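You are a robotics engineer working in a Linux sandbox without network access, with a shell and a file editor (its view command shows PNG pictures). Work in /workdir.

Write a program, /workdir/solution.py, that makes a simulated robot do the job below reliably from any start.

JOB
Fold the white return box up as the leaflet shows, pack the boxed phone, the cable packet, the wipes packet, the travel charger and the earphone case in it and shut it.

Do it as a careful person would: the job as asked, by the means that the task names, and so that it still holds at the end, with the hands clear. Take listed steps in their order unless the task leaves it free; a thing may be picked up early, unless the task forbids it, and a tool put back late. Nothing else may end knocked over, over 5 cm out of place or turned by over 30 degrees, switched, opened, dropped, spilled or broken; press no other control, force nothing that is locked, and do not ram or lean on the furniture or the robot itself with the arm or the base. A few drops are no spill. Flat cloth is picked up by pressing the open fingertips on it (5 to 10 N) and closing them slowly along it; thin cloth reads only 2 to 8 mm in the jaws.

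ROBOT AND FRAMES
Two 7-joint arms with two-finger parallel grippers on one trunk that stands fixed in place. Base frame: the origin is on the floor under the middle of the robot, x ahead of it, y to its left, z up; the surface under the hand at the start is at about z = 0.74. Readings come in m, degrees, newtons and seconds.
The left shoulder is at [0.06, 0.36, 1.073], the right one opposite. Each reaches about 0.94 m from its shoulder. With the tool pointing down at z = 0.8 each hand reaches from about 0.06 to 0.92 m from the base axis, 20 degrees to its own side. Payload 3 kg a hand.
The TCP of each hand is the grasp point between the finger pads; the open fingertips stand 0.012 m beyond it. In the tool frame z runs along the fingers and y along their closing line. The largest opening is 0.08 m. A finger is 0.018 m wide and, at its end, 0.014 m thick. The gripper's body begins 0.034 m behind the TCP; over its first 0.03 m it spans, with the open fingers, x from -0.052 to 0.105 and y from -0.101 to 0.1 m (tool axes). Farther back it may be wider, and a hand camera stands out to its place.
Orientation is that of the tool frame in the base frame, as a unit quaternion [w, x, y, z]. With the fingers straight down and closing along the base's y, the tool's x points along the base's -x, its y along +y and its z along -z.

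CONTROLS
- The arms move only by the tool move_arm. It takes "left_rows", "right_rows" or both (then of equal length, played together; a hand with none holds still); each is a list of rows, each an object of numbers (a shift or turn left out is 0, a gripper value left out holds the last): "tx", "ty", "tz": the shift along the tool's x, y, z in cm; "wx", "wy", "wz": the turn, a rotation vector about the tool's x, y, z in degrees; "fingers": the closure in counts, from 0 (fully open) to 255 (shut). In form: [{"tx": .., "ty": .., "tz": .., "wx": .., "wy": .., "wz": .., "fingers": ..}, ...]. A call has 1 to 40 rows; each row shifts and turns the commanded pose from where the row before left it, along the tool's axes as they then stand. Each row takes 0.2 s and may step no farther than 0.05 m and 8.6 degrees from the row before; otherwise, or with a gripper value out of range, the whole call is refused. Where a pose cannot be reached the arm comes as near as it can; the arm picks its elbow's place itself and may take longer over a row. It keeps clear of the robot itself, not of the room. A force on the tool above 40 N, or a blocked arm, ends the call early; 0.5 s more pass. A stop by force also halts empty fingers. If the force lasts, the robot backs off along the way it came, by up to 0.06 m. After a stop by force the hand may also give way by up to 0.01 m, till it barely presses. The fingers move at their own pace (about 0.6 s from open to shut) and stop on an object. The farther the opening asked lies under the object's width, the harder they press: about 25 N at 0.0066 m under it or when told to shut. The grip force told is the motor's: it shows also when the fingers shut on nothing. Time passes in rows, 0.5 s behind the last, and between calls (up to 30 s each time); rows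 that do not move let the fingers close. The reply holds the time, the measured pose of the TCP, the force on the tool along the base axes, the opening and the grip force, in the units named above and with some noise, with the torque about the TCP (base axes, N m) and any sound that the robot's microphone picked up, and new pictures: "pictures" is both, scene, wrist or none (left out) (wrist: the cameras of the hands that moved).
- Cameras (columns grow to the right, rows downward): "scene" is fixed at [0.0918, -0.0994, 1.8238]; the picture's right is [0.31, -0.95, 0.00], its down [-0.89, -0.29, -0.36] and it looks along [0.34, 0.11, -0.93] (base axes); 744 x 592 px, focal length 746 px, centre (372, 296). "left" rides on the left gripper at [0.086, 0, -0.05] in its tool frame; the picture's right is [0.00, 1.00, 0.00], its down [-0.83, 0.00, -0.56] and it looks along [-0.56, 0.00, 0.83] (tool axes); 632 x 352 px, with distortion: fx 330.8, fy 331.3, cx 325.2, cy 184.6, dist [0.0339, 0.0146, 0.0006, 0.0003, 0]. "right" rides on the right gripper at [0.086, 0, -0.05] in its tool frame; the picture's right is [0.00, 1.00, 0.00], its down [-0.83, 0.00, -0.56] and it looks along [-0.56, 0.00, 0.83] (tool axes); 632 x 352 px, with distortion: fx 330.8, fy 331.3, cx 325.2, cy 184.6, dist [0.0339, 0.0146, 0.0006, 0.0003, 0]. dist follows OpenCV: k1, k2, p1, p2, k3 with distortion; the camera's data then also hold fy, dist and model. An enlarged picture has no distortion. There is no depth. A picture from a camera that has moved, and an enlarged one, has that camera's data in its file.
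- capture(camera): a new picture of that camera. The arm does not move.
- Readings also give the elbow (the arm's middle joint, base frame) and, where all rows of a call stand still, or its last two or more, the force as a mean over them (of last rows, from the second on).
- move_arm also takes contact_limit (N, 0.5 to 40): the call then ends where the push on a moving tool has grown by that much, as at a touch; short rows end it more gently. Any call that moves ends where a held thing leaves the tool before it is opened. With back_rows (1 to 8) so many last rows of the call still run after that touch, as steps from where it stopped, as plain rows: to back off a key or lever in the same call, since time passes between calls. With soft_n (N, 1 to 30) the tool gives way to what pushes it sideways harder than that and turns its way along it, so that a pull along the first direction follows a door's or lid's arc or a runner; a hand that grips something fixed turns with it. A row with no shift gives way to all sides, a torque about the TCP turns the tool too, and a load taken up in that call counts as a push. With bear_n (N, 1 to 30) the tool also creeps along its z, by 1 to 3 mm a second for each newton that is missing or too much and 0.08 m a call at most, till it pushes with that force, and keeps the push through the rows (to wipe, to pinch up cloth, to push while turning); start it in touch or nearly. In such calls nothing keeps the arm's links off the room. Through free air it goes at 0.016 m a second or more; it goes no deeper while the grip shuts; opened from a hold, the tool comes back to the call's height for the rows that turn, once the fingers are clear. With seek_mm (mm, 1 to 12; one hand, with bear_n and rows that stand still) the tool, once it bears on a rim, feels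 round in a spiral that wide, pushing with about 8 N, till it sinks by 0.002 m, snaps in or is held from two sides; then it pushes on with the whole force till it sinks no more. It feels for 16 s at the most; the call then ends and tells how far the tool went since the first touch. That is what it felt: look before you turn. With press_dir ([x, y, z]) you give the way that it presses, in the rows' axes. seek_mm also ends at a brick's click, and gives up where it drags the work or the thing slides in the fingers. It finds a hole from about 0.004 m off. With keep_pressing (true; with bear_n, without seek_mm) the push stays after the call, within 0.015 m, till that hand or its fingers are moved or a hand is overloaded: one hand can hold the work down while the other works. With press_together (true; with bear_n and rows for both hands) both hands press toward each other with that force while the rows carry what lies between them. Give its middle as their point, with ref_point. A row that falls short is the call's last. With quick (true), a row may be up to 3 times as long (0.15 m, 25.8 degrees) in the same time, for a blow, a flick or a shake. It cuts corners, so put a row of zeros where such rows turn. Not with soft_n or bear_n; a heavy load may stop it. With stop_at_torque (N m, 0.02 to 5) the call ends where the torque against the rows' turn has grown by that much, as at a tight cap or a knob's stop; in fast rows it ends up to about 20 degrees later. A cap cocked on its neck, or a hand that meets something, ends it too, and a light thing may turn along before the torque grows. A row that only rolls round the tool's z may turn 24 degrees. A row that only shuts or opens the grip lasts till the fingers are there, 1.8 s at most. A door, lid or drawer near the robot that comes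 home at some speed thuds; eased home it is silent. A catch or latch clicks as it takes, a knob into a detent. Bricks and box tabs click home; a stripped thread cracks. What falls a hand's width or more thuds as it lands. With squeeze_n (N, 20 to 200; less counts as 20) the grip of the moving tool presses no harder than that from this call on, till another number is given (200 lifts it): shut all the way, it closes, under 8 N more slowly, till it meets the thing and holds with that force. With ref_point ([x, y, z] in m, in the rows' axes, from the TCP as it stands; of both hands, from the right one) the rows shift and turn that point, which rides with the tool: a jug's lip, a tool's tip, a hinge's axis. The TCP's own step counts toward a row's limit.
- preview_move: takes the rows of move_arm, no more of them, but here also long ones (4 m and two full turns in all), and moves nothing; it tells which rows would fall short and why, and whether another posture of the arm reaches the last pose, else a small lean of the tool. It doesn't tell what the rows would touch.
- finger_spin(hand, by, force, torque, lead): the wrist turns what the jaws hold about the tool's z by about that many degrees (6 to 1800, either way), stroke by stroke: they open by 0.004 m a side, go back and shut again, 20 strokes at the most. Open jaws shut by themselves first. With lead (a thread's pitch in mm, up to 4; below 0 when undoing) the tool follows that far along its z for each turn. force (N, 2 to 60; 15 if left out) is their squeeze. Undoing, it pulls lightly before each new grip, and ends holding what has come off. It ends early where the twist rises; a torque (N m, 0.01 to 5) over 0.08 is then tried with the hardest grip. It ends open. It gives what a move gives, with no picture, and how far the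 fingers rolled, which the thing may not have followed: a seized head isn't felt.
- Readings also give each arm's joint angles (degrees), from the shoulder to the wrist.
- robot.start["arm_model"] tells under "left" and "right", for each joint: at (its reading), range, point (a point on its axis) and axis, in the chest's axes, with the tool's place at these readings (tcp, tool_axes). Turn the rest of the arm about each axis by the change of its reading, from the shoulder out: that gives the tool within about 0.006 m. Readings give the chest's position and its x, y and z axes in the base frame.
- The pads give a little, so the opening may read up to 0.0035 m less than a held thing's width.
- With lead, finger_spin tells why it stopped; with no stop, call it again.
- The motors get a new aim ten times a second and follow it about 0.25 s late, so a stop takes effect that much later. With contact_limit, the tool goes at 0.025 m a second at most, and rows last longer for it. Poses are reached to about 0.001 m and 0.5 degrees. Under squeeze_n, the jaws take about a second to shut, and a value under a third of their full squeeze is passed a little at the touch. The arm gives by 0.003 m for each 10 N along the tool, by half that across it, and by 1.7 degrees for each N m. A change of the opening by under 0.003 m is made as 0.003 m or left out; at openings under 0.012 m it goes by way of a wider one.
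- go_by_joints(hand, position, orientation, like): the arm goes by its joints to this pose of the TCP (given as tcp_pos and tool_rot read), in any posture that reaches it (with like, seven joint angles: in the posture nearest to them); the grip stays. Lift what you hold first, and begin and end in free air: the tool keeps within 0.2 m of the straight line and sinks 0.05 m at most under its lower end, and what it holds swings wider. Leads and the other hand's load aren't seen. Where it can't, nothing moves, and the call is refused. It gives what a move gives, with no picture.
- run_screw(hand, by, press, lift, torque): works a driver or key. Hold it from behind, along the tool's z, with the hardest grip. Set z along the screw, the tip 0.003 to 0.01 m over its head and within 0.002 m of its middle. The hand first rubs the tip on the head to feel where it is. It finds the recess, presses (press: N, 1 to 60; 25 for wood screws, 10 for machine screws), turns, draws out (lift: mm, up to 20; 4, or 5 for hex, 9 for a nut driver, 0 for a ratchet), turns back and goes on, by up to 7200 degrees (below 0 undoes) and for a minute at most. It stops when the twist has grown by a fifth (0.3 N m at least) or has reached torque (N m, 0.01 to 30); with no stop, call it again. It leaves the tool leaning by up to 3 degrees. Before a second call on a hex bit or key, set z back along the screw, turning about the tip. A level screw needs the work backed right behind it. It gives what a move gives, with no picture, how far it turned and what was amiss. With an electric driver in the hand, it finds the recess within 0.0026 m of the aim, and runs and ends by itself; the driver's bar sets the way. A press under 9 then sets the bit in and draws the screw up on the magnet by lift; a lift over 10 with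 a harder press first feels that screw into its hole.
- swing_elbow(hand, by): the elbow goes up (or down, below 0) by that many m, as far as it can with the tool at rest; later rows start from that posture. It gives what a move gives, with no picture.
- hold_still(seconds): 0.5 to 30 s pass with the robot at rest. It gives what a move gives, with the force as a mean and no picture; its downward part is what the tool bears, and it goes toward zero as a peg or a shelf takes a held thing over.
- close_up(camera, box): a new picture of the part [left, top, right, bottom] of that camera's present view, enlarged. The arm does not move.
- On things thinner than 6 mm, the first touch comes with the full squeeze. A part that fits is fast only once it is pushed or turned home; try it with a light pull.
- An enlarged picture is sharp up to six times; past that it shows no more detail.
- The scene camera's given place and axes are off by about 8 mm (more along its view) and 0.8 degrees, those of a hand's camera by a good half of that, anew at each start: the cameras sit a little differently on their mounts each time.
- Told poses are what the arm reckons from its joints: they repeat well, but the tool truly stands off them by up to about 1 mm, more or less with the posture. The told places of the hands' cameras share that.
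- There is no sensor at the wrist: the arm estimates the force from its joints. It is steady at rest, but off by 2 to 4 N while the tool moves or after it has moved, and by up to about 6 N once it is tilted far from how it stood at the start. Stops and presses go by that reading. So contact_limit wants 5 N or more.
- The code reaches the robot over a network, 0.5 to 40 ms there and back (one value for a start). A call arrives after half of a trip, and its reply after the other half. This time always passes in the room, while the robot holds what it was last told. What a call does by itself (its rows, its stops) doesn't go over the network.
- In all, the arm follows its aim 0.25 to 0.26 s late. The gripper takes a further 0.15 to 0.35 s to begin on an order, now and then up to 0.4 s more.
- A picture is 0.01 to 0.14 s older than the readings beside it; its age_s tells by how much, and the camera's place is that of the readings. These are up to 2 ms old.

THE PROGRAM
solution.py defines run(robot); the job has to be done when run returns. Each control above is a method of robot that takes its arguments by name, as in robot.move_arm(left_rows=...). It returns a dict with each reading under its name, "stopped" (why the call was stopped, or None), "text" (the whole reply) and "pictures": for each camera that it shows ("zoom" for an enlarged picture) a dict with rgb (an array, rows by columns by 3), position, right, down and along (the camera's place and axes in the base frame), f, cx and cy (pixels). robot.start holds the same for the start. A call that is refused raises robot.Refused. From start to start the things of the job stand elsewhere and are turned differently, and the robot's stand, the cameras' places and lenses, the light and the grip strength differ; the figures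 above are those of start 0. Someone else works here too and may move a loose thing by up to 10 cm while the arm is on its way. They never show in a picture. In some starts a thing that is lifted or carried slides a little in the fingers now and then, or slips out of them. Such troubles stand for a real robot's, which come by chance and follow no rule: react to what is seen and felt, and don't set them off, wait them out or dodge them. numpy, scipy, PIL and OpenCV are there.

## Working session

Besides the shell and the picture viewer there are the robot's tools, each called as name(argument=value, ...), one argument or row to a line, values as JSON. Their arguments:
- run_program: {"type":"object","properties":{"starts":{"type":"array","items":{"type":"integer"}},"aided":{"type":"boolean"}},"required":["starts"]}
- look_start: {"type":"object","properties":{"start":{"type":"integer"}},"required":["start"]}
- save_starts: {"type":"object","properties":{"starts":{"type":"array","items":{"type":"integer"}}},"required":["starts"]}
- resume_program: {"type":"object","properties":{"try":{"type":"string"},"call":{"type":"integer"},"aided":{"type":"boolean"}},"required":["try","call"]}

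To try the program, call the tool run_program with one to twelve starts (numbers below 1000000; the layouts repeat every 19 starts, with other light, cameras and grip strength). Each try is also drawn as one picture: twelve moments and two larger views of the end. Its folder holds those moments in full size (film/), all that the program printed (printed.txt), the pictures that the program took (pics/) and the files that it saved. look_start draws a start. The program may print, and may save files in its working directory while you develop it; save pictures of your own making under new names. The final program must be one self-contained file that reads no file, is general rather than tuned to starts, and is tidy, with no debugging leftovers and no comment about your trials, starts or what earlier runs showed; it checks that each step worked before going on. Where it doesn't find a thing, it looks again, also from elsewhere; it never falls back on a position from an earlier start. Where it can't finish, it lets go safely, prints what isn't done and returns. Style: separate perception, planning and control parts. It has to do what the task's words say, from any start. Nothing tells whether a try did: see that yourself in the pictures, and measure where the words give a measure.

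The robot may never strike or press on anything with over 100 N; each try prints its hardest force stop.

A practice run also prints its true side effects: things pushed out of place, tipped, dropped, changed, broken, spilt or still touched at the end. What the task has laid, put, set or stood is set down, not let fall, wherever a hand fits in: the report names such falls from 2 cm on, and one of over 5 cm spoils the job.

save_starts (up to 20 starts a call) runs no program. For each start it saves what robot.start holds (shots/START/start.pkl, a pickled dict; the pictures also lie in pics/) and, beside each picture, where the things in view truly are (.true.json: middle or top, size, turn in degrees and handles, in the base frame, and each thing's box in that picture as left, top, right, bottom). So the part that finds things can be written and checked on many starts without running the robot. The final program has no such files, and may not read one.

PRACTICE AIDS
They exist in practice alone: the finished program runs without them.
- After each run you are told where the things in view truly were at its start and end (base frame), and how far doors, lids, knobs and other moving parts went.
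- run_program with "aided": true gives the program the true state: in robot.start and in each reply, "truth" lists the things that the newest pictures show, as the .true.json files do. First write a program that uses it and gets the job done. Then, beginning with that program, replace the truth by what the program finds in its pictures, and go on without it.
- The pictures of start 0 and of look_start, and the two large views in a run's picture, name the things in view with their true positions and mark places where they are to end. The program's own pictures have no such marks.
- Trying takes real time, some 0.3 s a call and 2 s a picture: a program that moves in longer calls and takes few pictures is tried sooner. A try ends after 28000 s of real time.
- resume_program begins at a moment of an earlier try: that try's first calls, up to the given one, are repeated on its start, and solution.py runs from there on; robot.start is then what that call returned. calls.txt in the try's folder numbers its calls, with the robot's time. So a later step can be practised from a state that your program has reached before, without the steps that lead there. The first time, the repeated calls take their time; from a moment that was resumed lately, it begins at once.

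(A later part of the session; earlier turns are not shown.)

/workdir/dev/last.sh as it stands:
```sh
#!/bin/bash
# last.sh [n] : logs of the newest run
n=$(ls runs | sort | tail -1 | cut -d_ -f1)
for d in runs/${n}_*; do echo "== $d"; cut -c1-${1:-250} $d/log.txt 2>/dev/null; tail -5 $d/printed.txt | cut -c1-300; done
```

run_program(
  starts=[8,27],
  aided=true,
)

```text
start 8: the program crashed; ended at 76 s after 51 calls; force stops 2, the hardest at 40 N; side effects: none; picture: runs/021_start8/film.png
truly, at the start (base frame, m): white return box middle [0.502, -0.014, 0.741], turned 177.0 degrees; boxed phone middle [0.452, 0.429, 0.748], turned -30.0 degrees; white return box inside top [0.502, -0.015, 0.743], turned 177.0 degrees; cable packet middle [0.37, 0.25, 0.75], turned -161.0 degrees; wipes packet middle [0.507, -0.411, 0.749], turned -101.0 degrees; travel charger middle [0.595, -0.471, 0.751], turned -32.0 degrees; earphone case middle [0.358, -0.402, 0.751], turned -89.0 degrees; white return box lid flap middle [0.484, -0.323, 0.741], turned to 0.0 degrees (shut 90.0, open 0.0); white return box lid middle [0.49, -0.225, 0.741], turned to 0.0 degrees (shut 90.0, open 0.0); white return box left lid wing middle [0.607, -0.235, 0.741], turned to 0.0 degrees (shut 90.0, open 0.0); white return box right front ear middle [0.381, 0.101, 0.741], turned to -0.0 degrees (shut 90.0, open 0.0); white return box right side middle [0.374, -0.006, 0.741], turned to 0.0 degrees (shut 90.0, open 0.0); white return box front wall middle [0.509, 0.094, 0.741], turned to -0.0 degrees (shut 90.0, open 0.0); white return box wall top middle [0.51, 0.124, 0.741], turned to -0.0 degrees (shut 90.0, open 0.0); white return box inner wall middle [0.512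, 0.153, 0.741], turned to -0.0 degrees (shut 90.0, open 0.0); white return box right lid wing middle [0.372, -0.221, 0.741], turned to 0.0 degrees (shut 90.0, open 0.0)
truly, at the end (base frame, m): white return box middle [0.495, -0.027, 0.742], turned 178.0 degrees; white return box inside top [0.495, -0.028, 0.743], turned 178.0 degrees; cable packet middle [0.37, 0.25, 0.75], turned -161.0 degrees; wipes packet middle [0.507, -0.411, 0.749], turned -101.0 degrees; travel charger middle [0.595, -0.471, 0.751], turned -32.0 degrees; white return box lid flap middle [0.483, -0.336, 0.742], turned to 0.1 degrees (shut 90.0, open 0.0); white return box lid middle [0.487, -0.238, 0.741], turned to 0.0 degrees (shut 90.0, open 0.0); white return box back wall middle [0.491, -0.135, 0.742], turned to -0.0 degrees (shut 90.0, open 0.0); white return box left lid wing middle [0.604, -0.246, 0.742], turned to 0.3 degrees (shut 90.0, open 0.0); white return box right lid wing middle [0.37, -0.237, 0.742], turned to 0.4 degrees (shut 90.0, open 0.0); white return box left back ear middle [0.619, -0.139, 0.742], turned to 0.0 degrees (shut 90.0, open 0.0); white return box right back ear middle [0.363, -0.129, 0.742], turned to 0.0 degrees (shut 90.0, open 0.0); white return box left side middle [0.623, -0.032, 0.742], turned to 0.1 degrees (shut 90.0, open 0.0); white return box right side middle [0.367, -0.022, 0.742], turned to 0.0 degrees (shut 90.0, open 0.0); white return box front wall middle [0.5, 0.082, 0.742], turned to 0.2 degrees (shut 90.0, open 0.0); white return box left front ear middle [0.627, 0.076, 0.742], turned to 0.0 degrees (shut 90.0, open 0.0)
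truly, parts that move: white return box lid flap turns from 90 (shut) to 0 (open) degrees: 0 at the start, 0 to 0.1 on the way, 0.1 at the end; white return box lid turns from 90 (shut) to 0 (open) degrees: 0 at the start, 0 to 0.1 on the way, 0 at the end; white return box left lid wing turns from 90 (shut) to 0 (open) degrees: 0 at the start, 0 to 0.3 on the way, 0.3 at the end; white return box right front ear turns from 90 (shut) to 0 (open) degrees: -0 at the start, -0 to -0 on the way, 0 at the end; white return box right side turns from 90 (shut) to 0 (open) degrees: 0 at the start, 0 to 0 on the way, 0 at the end; white return box front wall turns from 90 (shut) to 0 (open) degrees: -0 at the start, -0 to 0.2 on the way, 0.2 at the end; white return box wall top turns from 90 (shut) to 0 (open) degrees: -0 at the start, -0 to -0 on the way, 0 at the end; white return box inner wall turns from 90 (shut) to 0 (open) degrees: -0 at the start, -0 to -0 on the way, -0 at the end
Traceback (most recent call last):
  File "solution.py", line 180, in run
    tryit(j.lift,L,V(0,.288,0),Y,.045,-j.far*X); j.park(F); j.park(L); j.look('end')
                                                 ~~~~~~^^^
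  File "solution.py", line 162, in park
    s.go(h,[s.rise(h),(V(0,.07+y*.33,.18),tool(Y*y))])
    ~~~~^^^^^^^^^^^^^^^^^^^^^^^^^^^^^^^^^^^^^^^^^^^^^^
  File "solution.py", line 129, in go
    return s.b.go(**a,**k)
           ~~~~~~^^^^^^^^^
  File "solution.py", line 77, in go
    if short or 'limit at 40' in r['text']: raise RuntimeError('move failed')
                                            ^^^^^^^^^^^^^^^^^^^^^^^^^^^^^^^^^
RuntimeError: move failed

start 27: the program crashed; ended at 85 s after 52 calls; force stops 0; side effects: none; picture: runs/021_start27/film.png
truly, at the start (base frame, m): white return box middle [0.502, -0.014, 0.741], turned 177.0 degrees; boxed phone middle [0.452, 0.429, 0.748], turned -30.0 degrees; white return box inside top [0.502, -0.015, 0.743], turned 177.0 degrees; cable packet middle [0.37, 0.25, 0.75], turned -161.0 degrees; wipes packet middle [0.507, -0.411, 0.749], turned -101.0 degrees; travel charger middle [0.595, -0.471, 0.751], turned -32.0 degrees; earphone case middle [0.358, -0.402, 0.751], turned -89.0 degrees; white return box lid flap middle [0.484, -0.323, 0.741], turned to 0.0 degrees (shut 90.0, open 0.0); white return box lid middle [0.49, -0.225, 0.741], turned to 0.0 degrees (shut 90.0, open 0.0); white return box right lid wing middle [0.372, -0.221, 0.741], turned to 0.0 degrees (shut 90.0, open 0.0); white return box left lid wing middle [0.607, -0.235, 0.741], turned to 0.0 degrees (shut 90.0, open 0.0); white return box left front ear middle [0.636, 0.086, 0.741], turned to -0.0 degrees (shut 90.0, open 0.0); white return box back wall middle [0.496, -0.122, 0.741], turned to -0.0 degrees (shut 90.0, open 0.0); white return box right back ear middle [0.368, -0.114, 0.741], turned to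 0.0 degrees (shut 90.0, open 0.0); white return box inner wall middle [0.512, 0.153, 0.741], turned to -0.0 degrees (shut 90.0, open 0.0); white return box wall top middle [0.51, 0.124, 0.741], turned to -0.0 degrees (shut 90.0, open 0.0)
truly, at the end (base frame, m): white return box middle [0.489, -0.027, 0.742], turned 179.0 degrees; boxed phone middle [0.452, 0.429, 0.748], turned -30.0 degrees; white return box inside top [0.489, -0.028, 0.743], turned 179.0 degrees; cable packet middle [0.37, 0.25, 0.75], turned -161.0 degrees; wipes packet middle [0.507, -0.411, 0.749], turned -101.0 degrees; travel charger middle [0.595, -0.471, 0.751], turned -32.0 degrees; earphone case middle [0.358, -0.402, 0.751], turned -89.0 degrees; white return box lid flap middle [0.483, -0.336, 0.742], turned to 0.0 degrees (shut 90.0, open 0.0); white return box lid middle [0.485, -0.238, 0.741], turned to 0.0 degrees (shut 90.0, open 0.0); white return box right lid wing middle [0.367, -0.239, 0.742], turned to 0.2 degrees (shut 90.0, open 0.0); white return box inner wall middle [0.492, 0.141, 0.742], turned to -0.0 degrees (shut 90.0, open 0.0); white return box left lid wing middle [0.602, -0.243, 0.742], turned to 0.2 degrees (shut 90.0, open 0.0); white return box wall top middle [0.492, 0.112, 0.742], turned to 0.0 degrees (shut 90.0, open 0.0); white return box front wall middle [0.491, 0.082, 0.742], turned to 0.4 degrees (shut 90.0, open 0.0); white return box back wall middle [0.487, -0.135, 0.742], turned to -0.0 degrees (shut 90.0, open 0.0); white return box right back ear middle [0.359, -0.131, 0.742], turned to 0.0 degrees (shut 90.0, open 0.0)
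truly, parts that move: white return box lid flap turns from 90 (shut) to 0 (open) degrees: 0 at the start, 0 to 0 on the way, 0 at the end; white return box lid turns from 90 (shut) to 0 (open) degrees: 0 at the start, 0 to 0.1 on the way, 0 at the end; white return box right lid wing turns from 90 (shut) to 0 (open) degrees: 0 at the start, 0 to 0.2 on the way, 0.2 at the end; white return box left lid wing turns from 90 (shut) to 0 (open) degrees: 0 at the start, 0 to 0.2 on the way, 0.2 at the end; white return box left front ear turns from 90 (shut) to 0 (open) degrees: -0 at the start, -0 to -0 on the way, 0 at the end; white return box back wall turns from 90 (shut) to 0 (open) degrees: -0 at the start, -0.1 to 0.1 on the way, -0 at the end; white return box right back ear turns from 90 (shut) to 0 (open) degrees: 0 at the start, 0 to 0.1 on the way, 0 at the end; white return box inner wall turns from 90 (shut) to 0 (open) degrees: -0 at the start, -0 to -0 on the way, -0 at the end
Traceback (most recent call last):
  File "solution.py", line 180, in run
    tryit(j.lift,L,V(0,.288,0),Y,.045,-j.far*X); j.park(F); j.park(L); j.look('end')
                                                            ~~~~~~^^^
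  File "solution.py", line 162, in park
    s.go(h,[s.rise(h),(V(0,.07+y*.33,.18),tool(Y*y))])
    ~~~~^^^^^^^^^^^^^^^^^^^^^^^^^^^^^^^^^^^^^^^^^^^^^^
  File "solution.py", line 129, in go
    return s.b.go(**a,**k)
           ~~~~~~^^^^^^^^^
  File "solution.py", line 77, in go
    if short or 'limit at 40' in r['text']: raise RuntimeError('move failed')
                                            ^^^^^^^^^^^^^^^^^^^^^^^^^^^^^^^^^
RuntimeError: move failed
```

```bash
cd /workdir; dev/last.sh 220
```

```text
== runs/021_start27
  hold [ 3.6  1.2 14.7] [ 2.6 -0.4 23.6] [  0.9   0.3 -10.6]
SIDE 1
[7] t=11.7 left hand out of reach, approached as far as the arm can: row 8 (row 8: the arm would meet the other arm; short by 0.028 m and 0.0 degrees)
FAILED
SIDE -1
  z0 0.7 edge -7.4 False
  pre F [-2.5  0.4  1.5] [40.6  0.8]
  top t 27.2 p [-83.  -50.7  64.4] F [ 0.4  1.1 -0.3]   ANG  {'left side': 1.0} [[0.489, -0.018, 0.741], 179.0, 0]
  rel t 28.3 p [-117.6  -50.9  134. ] F [ 0.8  0.  -0.1]   ANG  {'left side': 1.0} [[0.489, -0.018, 0.741], 179.0, 0]
FRONT
  z0 0.7 edge -7.5 False
  pre F [ 2.3 -0.1  1.2] [41.1  0.6]
  top t 42.0 p [   0.4 -120.    66.2] F [-0.4  1.1 -0.3]   ANG  {'left side': 1.0} [[0.489, -0.027, 0.741], 179.0, 0]
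  rel t 43.9 p [   0.4 -154.9  137.5] F [0.1 0.2 0. ]   ANG  {'left side': 1.0} [[0.489, -0.027, 0.741], 179.0, 0]
  hold [ 2.8 -2.3  8.2] [ 3.7 -5.  21.4] [  0.7  -0.6 -13. ]
WING 1
  z0 6.7 edge -8.7 False
  pre F [-0.5  1.4  1.3] [29.1 15.8]
  top t 69.5 p [ 71.9 244.5  74.8] F [0.3 1.  0.7]   ANG  {'left side': 1.0} [[0.489, -0.027, 0.742], 179.0, 0]
  rel t 74.1 p [107.4 244.8 143.8] F [0.2 0.3 1.4]   ANG  {'left side': 1.0} [[0.489, -0.027, 0.742], 179.0, 0]
WING -1
[48] t=76.8 right hand out of reach, approached as far as the arm can: row 4 (row 4: joint 6, 7 at its end (1 is at the shoulder); short by 0.035 m and 3.0 degrees)
FAILED
FLAP
[50] t=80.2 right hand out of reach, approached as far as the arm can: row 8 (row 8: joint 5, 6 at its end (1 is at the shoulder); short by 0.005 m and 8.0 degrees)
FAILED
[52] t=84.8 right hand out of reach, approached as far as the arm can: row 1 (row 1: joint 5, 6 at its end (1 is at the shoulder); short by 0.021 m and 1.0 degrees)
           ~~~~~~^^^^^^^^^
  File "solution.py", line 77, in go
    if short or 'limit at 40' in r['text']: raise RuntimeError('move failed')
                                            ^^^^^^^^^^^^^^^^^^^^^^^^^^^^^^^^^
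RuntimeError: move failed
== runs/021_start8
  hold [ 3.6  1.6 15. ] [ 3.8  1.3 24.3] [  0.9   0.4 -10.4]
SIDE 1
[7] t=11.4 left hand out of reach, approached as far as the arm can: row 7 (row 7: the arm would meet the other arm; short by 0.004 m and 0.0 degrees)
FAILED
SIDE -1
  z0 0.7 edge -1.6 True
  pre F [-0.1  1.3  0.9] [45.9  0.5]
  top t 24.9 p [-88.6 -48.9  65.6] F [-0.8  2.1 -3.1]   ANG  {} [[0.496, -0.015, 0.741], 178.0, 0]
  rel t 26.1 p [-124.7  -49.1  134.6] F [ 0.7 -2.3 -2.2]   ANG  {} [[0.496, -0.015, 0.741], 178.0, 0]
FRONT
  z0 0.5 edge -7.6 False
  pre F [-0.8 -0.8  0. ] [42.   0.6]
  top t 39.6 p [  -0.6 -120.8   67. ] F [0.4 3.  0.8]   ANG  {} [[0.495, -0.027, 0.741], 178.0, 0]
  rel t 40.7 p [   0.2 -155.8  135.4] F [-0.6  1.3  1.3]   ANG  {} [[0.495, -0.027, 0.741], 178.0, 0]
  hold [ 5.2 -1.3 10.5] [ 5.9 -3.2 22.9] [  1.3  -0.3 -13. ]
WING 1
  z0 7.7 edge -8.0 False
  pre F [-1.3  0.  -0.2] [30.3 18.5]
  top t 65.0 p [ 73.2 244.5  77.1] F [-0.4 -1.1 -0.7]   ANG  {} [[0.495, -0.027, 0.742], 178.0, 0]
  rel t 66.6 p [108.  244.1 146.6] F [-0.4 -1.1 -0.5]   ANG  {} [[0.495, -0.027, 0.742], 178.0, 0]
WING -1
[48] t=70.5 right hand out of reach, approached as far as the arm can: row 9 (row 9: the arm would meet the other arm; short by 0.02 m and 0.0 degrees) the left wrist leant on something, up to 13 N stopped in row 9 (left
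FAILED
FLAP
[50] t=75.5 stopped in row 15 (right hand): the force on the tool passed its limit at 40 N (the readings are from after the stop) (hand on the other arm); the commanded pose is now t
FAILED
[51] t=76.4 left hand out of reach, approached as far as the arm can: row 2 (row 2: the arm would meet the other arm; short by 0.016 m and 0.0 degrees)
           ~~~~~~^^^^^^^^^
  File "solution.py", line 77, in go
    if short or 'limit at 40' in r['text']: raise RuntimeError('move failed')
                                            ^^^^^^^^^^^^^^^^^^^^^^^^^^^^^^^^^
RuntimeError: move failed
```

```bash
cd /workdir; ls; ls dev runs; cat dev/lib.py; cat dev/steps.py
```

```text
__pycache__
dev
pics
runs
shots
solution.py
start0
dev:
last.sh
lib.py
mk.sh
sh.py
steps.py
util.py

runs:
002_start1
003_start8
004_start8
005_start8
006_start8
007_start8
008_start8
009_start8
010_start8
011_start8
012_start8
013_start1
013_start3
013_start8
014_start8
016_start27
016_start46
016_start65
016_start8
017_start8
018_start8
019_start8
020_start8
021_start27
021_start8
import numpy as np, cv2, time
from scipy.spatial.transform import Rotation as Rot
np.set_printoptions(precision=4,suppress=True,linewidth=200)
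_p=print
def print(*a,**k):
    with open('log.txt','a') as f: _p(*a,**k,file=f)
def rv(v): return Rot.from_rotvec(np.radians(np.asarray(v,float))).as_matrix()
def Rx(a): return rv([a,0,0])
def Ry(a): return rv([0,a,0])
def Rz(a): return rv([0,0,a])
def quat(q): return Rot.from_quat([q[1],q[2],q[3],q[0]]).as_matrix()
def toquat(R):
    q=Rot.from_matrix(R).as_quat(); return [float(q[3]),float(q[0]),float(q[1]),float(q[2])]
def logR(R): return np.degrees(Rot.from_matrix(R).as_rotvec())
DOWN=np.diag([-1.,1,-1])
def V(*a): return np.array(a,float)
def unit(v): v=np.asarray(v,float); return v/np.linalg.norm(v)
def axes(z,x):
    z=unit(z); x=np.asarray(x,float); x=unit(x-z*(x@z)); return np.column_stack([x,np.cross(z,x),z])
def counts(w): return int(round(255*(1-np.clip(w,0,0.08)/0.08)))
def split(h,R):
    z=R[:,2]; ax=np.cross(z,[0,0,-1]); n=np.linalg.norm(ax)
    U=R if n<1e-9 else rv(ax/n*np.degrees(np.arctan2(n,-z[2])))@R
    a=np.degrees(np.arctan2(U[1,0],U[0,0])); lo=80 if h=='right' else -80
    a=(a-lo)%360+lo
    return a,Rz(-a)@R
KEYS={8:.4061,27:.6581,46:.4056,65:.4076,84:.4998,103:.6239}
def variant(robot):
    x=robot.start['left_tcp_pos'][0]
    return list(KEYS).index(min(KEYS,key=lambda k:abs(KEYS[k]-x)))
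class Bot:
    def __init__(s,robot):
        s.r=robot; s.last=robot.start; s.cmd={}; s.n=0; s.T={}
        for h in('left','right'): s.sync(h)
        s.note(robot.start)
    def note(s,r):
        if 'left_tcp_pos' in r: s.last=r
        for t in r.get('truth') or []: s.T[t['name'].replace('white return box ','')]=t
    def meas(s,h): return V(*s.last[h+'_tcp_pos']),quat(s.last[h+'_tool_rot'])
    def force(s,h): return V(*s.last[h+'_ft_force'])
    def sync(s,h): s.cmd[h]=s.meas(h)
    def plan(s,h,wps,step,turn):
        p,R=s.cmd[h]; out=[]
        for w in wps:
            p1=p if w[0] is None else np.asarray(w[0],float); R1=R if w[1] is None else w[1]
            f=w[2] if len(w)>2 else None
            h0,T0=split(h,R); h1,T1=split(h,R1); d=logR(T0.T@T1)
            n=max(1,int(np.ceil(max(np.linalg.norm(p1-p)/step,np.hypot(np.linalg.norm(d),h1-h0)/turn)-1e-6)))
            for k in range(1,n+1): out.append((p+(p1-p)*k/n,Rz(h0+(h1-h0)*k/n)@T0@rv(d*k/n),f))
            p,R=p1,R1
        return out
    def go(s,left=None,right=None,step=0.04,turn=8,say=None,**kw):
        P={h:s.plan(h,w,step,turn) for h,w in(('left',left),('right',right)) if w}
        n=max(len(v) for v in P.values())
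        for v in P.values(): v+= [v[-1]]*(n-len(v))
        pics=kw.pop('pictures',None)
        for a in range(0,n,40):
            args={}
            for h,v in P.items():
                p,R=s.cmd[h]; rows=[]
                for p1,R1,f in v[a:a+40]:
                    t=R.T@(p1-p)*100; w=logR(R.T@R1)
                    row=dict(zip(('tx','ty','tz','wx','wy','wz'),map(float,(*t,*w))))
                    if f is not None: row['fingers']=counts(f)
                    rows.append(row); p,R=p1,R1
                s.cmd[h]=(p,R); args[h+'_rows']=rows
            if pics and a+40>=n: args['pictures']=pics
            r=s.r.move_arm(**args,**kw); s.note(r); s.n+=1
            extra=[l for l in r['text'].split('\n') if not l.startswith(('t:','left_','right_','chest','left joints','right joints','stops so far'))]
            with open('trace.txt','a') as f:
                for h in P:
                    p,R=s.meas(h); _p(s.n,r['t'],h,len(args[h+'_rows']),'p',p,'err',np.round((p-s.cmd[h][0])*1000,1),np.round(logR(R@s.cmd[h][1].T),1),'F',s.force(h),'w',r[h+'_gripper_width'],'q',r[h+'_joint angles'],kw,*extra,file=f)
            if extra and 'as much as was asked' not in extra[0]: print(f"[{s.n}] t={r['t']}",*[e[:170] for e in extra])
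            short=any('out of reach' in e for e in extra)
            if r['stopped'] or short:
                for h in P: s.sync(h)
                if short or 'limit at 40' in r['text']: raise RuntimeError('move failed')
                break
        return r
    def shot(s,cam='scene',box=None):
        r=s.r.capture(camera=cam) if box is None else s.r.close_up(camera=cam,box=[int(b) for b in box]); s.note(r); s.n+=1
        return r['pictures'][cam if box is None else 'zoom']
    def zoom(s,P,half,cam='scene'):
        uv=project(s.r.start['pictures'].get('scene') if 'scene' in s.r.start.get('pictures',{}) else s.scene(),P)
        return s.shot(cam,[max(0,uv[0]-half),max(0,uv[1]-half*0.8),min(743,uv[0]+half),min(591,uv[1]+half*0.8)])
    def scene(s):
        if not hasattr(s,'_sc'): s._sc=s.shot('scene')
        return s._sc
    def angles(s,say=''):
        print('   ANG',say,{k:t['now'] for k,t in s.T.items() if 'now' in t and abs(t['now'])>0.5},[s.T['white return box'].get(k) for k in('centre','yaw','tilt')] if 'white return box' in s.T else '')
def project(p,P):
    P=np.asarray(P,float); d=P-np.array(p['position'])
    z=d@np.array(p['along']); x=d@np.array(p['right'])/z; y=d@np.array(p['down'])/z
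    if p.get('dist') is not None:
        k1,k2,p1,p2,k3=p['dist']; r2=x*x+y*y; g=1+k1*r2+k2*r2*r2+k3*r2**3
        x,y=x*g+2*p1*x*y+p2*(r2+2*x*x),y*g+p1*(r2+2*y*y)+2*p2*x*y
    return np.stack([p['cx']+p['f']*x,p['cy']+p.get('fy',p['f'])*y],-1)
PIV={'inner wall':(0,-.141),'wall top':(0,-.1345),'front wall':(0,-.0815),'back wall':(0,.0815),'lid':(0,.1345),'lid flap':(0,.288),
 'left side':(-.1015,0),'right side':(.1015,0),'left lid wing':(-.097,.2115),'right lid wing':(.097,.2115),
 'left back ear':(-.1287,.078),'right back ear':(.1287,.078),'left front ear':(-.1287,-.078),'right front ear':(.1287,-.078)}
def flatpose(T):
    A=[(0,0)];B=[T['white return box']['centre'][:2]]
    for k,v in PIV.items():
        if k in T and (k in('front wall','back wall','left side','right side') or (T[k]['pivot'][2]<.743 and 'ear' not in k and T.get('back wall',{}).get('now',0)<3)): A.append(v); B.append(T[k]['pivot'][:2])
    A=np.array(A);B=np.array(B);a=A-A.mean(0);b=B-B.mean(0)
    th=np.arctan2((a[:,0]*b[:,1]-a[:,1]*b[:,0]).sum(),(a*b).sum()); R=Rz(np.degrees(th) if len(A)>2 else T['white return box']['yaw'])
    c=np.append(B.mean(0)-R[:2,:2]@A.mean(0),0.74)
    return c,R
UP=V(0,0,1); TIP=.0124
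X=V(1,0,0); Y=V(0,1,0)
def cs(a): a=np.radians(a); return np.cos(a),np.sin(a)
def tool(cam,lean=None,deg=0):
    R=axes([0,0,-1],cam)
    return R if lean is None else rv(np.cross(UP,unit(lean))*deg)@R
class Job:
    def __init__(s,robot):
        s.b=Bot(robot); s.r=robot; s.locate()
        s.F,s.L=('left','right') if s.B[1,1]<0 else ('right','left'); s.far=1 if s.B[0,0]>0 else -1
    def locate(s,cams=('scene',)):
        s.b.T={}
        for c in cams: s.b.shot(c)
        s.c,s.B=flatpose(s.b.T)
    def world(s,w): return (None if w[0] is None else s.c+s.B@w[0],None if w[1] is None else s.B@w[1],*w[2:])
    def at(s,h): p,R=s.b.cmd[h]; return s.B.T@(p-s.c),s.B.T@R
    def meas(s,h): p,R=s.b.meas(h); return s.B.T@(p-s.c),s.B.T@R
    def go(s,h,wps,h2=None,wps2=None,**k):
        a={h:[s.world(w) for w in wps]}
        if h2: a[h2]=[s.world(w) for w in wps2]
        return s.b.go(**a,**k)
    def look(s,say,h=None,cam=None):
        s.b.shot(cam or h or 'scene')
        if h: print(say,'t',s.b.last['t'],'p',np.round(s.meas(h)[0]*1000,1),'F',np.round(s.B.T@s.b.force(h),1),end='')
        else: print(say,end='')
        s.b.angles()
    def rise(s,h,z=.14):
        p,R=s.at(h); return (V(p[0],p[1],max(z,p[2])),None)
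    def hold(s,h,p,R,N=26,w=.08):
        low=max(R[2,0]*-.009,R[2,0]*.009)-R[2,2]*TIP
        p=V(p[0],p[1],.003+low)-R[:,2]*V(TIP,TIP,0)
        s.go(h,[s.rise(h,.11),(V(p[0],p[1],.11),R,w),(p+UP*.02,R)]); s.go(h,[(p+UP*.005,R),(p+UP*.001,R)])
        f0=s.B.T@s.b.force(h); q=p-UP*.006
        s.go(h,[(q,R)],step=.0035); f=s.B.T@s.b.force(h)-f0
        q=q-UP*np.clip((N-f[2])/max(f[2],8)*.006,-.003,.007)+V(f[0],f[1],0)/4000; s.go(h,[(q,R)],step=.003)
        print('  hold',np.round(f,1),np.round(s.B.T@s.b.force(h)-f0,1),np.round((q-p)*1000,1))
    def lift(s,h,hinge,out,r,cam,top=60,pre=.006):
        def pose(d,z,lam=2.5):
            R=tool(cam,out,lam); return hinge+out*d+UP*z-R[:,2]*TIP-rv(np.cross(UP,out)*lam)@out*.04,R
        def pad():
            p,R=s.meas(h); q=p+R[:,2]*TIP+R[:,1]*np.sign(R[:,1]@out)*.04; return (q-hinge)@out,q[2]
        s.go(h,[s.rise(h,.11),(*pose(r+.007,.1),.08),pose(r+.007,.02)]); s.go(h,[pose(r+.007,.008),pose(r+.007,.004)])
        s.go(h,[pose(r+.007,-.003)],step=.002,contact_limit=5); z0=pad()[1]
        s.go(h,[pose(r+.006,z0+.0006)]); a=s.go(h,[pose(r-.007,z0+.0006)],step=.002,contact_limit=7); e=pad()[0]
        print('  z0 %.1f edge %.1f'%(z0*1000,(e-r)*1000),a['stopped'] is not None)
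        def arc(t,k):
            c,n=cs(t); f=np.clip((t-30)/30,0,1); q=r-k*(1-f)-f*.004
            return pose(e-r+q*c,z0+q*n,2.5+12*np.clip((t-15)/45,0,1))
        s.go(h,[pose(e-pre*k/3,z0-.0005) for k in (1,2,3)]+[(None,None)]); print('  pre F',np.round(s.B.T@s.b.force(h),1),np.round(np.array(pad())*1000,1))
        s.go(h,[arc(t,pre) for t in (2,5,9,14,20,27,35,43,52,60) if t<=top]); s.look('  top',h)
        p,R=s.at(h); s.go(h,[(p+out*.035-UP*.01,None),(p+out*.035+UP*.07,None)]); s.look('  rel',h)
    def park(s,h):
        y=-1 if h==s.F else 1
        s.go(h,[s.rise(h),(V(0,.07+y*.33,.18),tool(Y*y))])
```

```bash
cd /workdir; cat dev/mk.sh dev/last.sh dev/sh.py dev/util.py
```

```text
#!/bin/bash
cat /workdir/dev/lib.py /workdir/dev/steps.py - > /workdir/solution.py
python3 -m py_compile /workdir/solution.py
#!/bin/bash
# last.sh [n] : logs of the newest run
n=$(ls runs | sort | tail -1 | cut -d_ -f1)
for d in runs/${n}_*; do echo "== $d"; cut -c1-${1:-250} $d/log.txt 2>/dev/null; tail -5 $d/printed.txt | cut -c1-300; done
#!/usr/bin/env python3
# contact sheet: sh.py RUN [cols] [scale] [pattern...]
import sys,glob,os; sys.path.insert(0,'/workdir/dev')
from util import *
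run=sys.argv[1]
d=sorted(glob.glob(f'/workdir/runs/{run}*'))[-1] if run!='last' else sorted(glob.glob('/workdir/runs/*'),key=os.path.getmtime)[-1]
cols=int(sys.argv[2]) if len(sys.argv)>2 else 3; sc=float(sys.argv[3]) if len(sys.argv)>3 else 1
pats=sys.argv[4:] or ['*']
fs=sorted(set(f for p in pats for f in glob.glob(f'{d}/pics/{p}.png')))
if pats==['*']: fs=[f for f in fs if not os.path.basename(f).startswith('000')]
ims=[]
for f in fs:
    im=np.array(Image.open(f).convert('RGB')); im=cv2.resize(im,None,fx=sc,fy=sc,interpolation=cv2.INTER_AREA)
    cv2.putText(im,os.path.basename(f)[:-4],(3,14),0,0.5,(255,255,0),1); ims.append(im)
sheet(ims,cols,'/workdir/pics/s.png'); print(d,len(ims))
import json,pickle,numpy as np,cv2
from PIL import Image
def load(path):
    p=json.load(open(path.replace('.png','.json'))); p['rgb']=np.array(Image.open(path).convert('RGB')); return p
def project(p,P):
    P=np.asarray(P,float); d=P-np.array(p['position'])
    z=d@np.array(p['along']); x=d@np.array(p['right'])/z; y=d@np.array(p['down'])/z
    if p.get('dist') is not None:
        k1,k2,p1,p2,k3=p['dist']; r2=x*x+y*y; g=1+k1*r2+k2*r2*r2+k3*r2**3
        x,y=x*g+2*p1*x*y+p2*(r2+2*x*x),y*g+p1*(r2+2*y*y)+2*p2*x*y
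    return np.stack([p['cx']+p['f']*x,p['cy']+p.get('fy',p['f'])*y],-1)
def topview(p,z=0.74,xr=(0.15,1.15),yr=(-0.85,0.65),res=0.002):
    xs=np.arange(xr[1],xr[0],-res); ys=np.arange(yr[1],yr[0],-res)
    X,Y=np.meshgrid(xs,ys,indexing='ij')
    uv=project(p,np.stack([X,Y,np.full_like(X,z)],-1)).astype(np.float32)
    return cv2.remap(p['rgb'],uv[...,0]-0.5,uv[...,1]-0.5,cv2.INTER_LINEAR)
def truth(s):
    T={}
    for c in ['scene','left','right']:
        for t in json.load(open(f'/workdir/shots/{s}/pics/000_{c}.true.json'))['things']: T[t['name']]=t
    return T
def sheet(ims,cols,path):
    h=max(i.shape[0] for i in ims); w=max(i.shape[1] for i in ims); rows=-(-len(ims)//cols)
    W=np.zeros((rows*h,cols*w,3),np.uint8)
    for k,i in enumerate(ims): W[(k//cols)*h:(k//cols)*h+i.shape[0],(k%cols)*w:(k%cols)*w+i.shape[1]]=i
    Image.fromarray(W).save(path)
```

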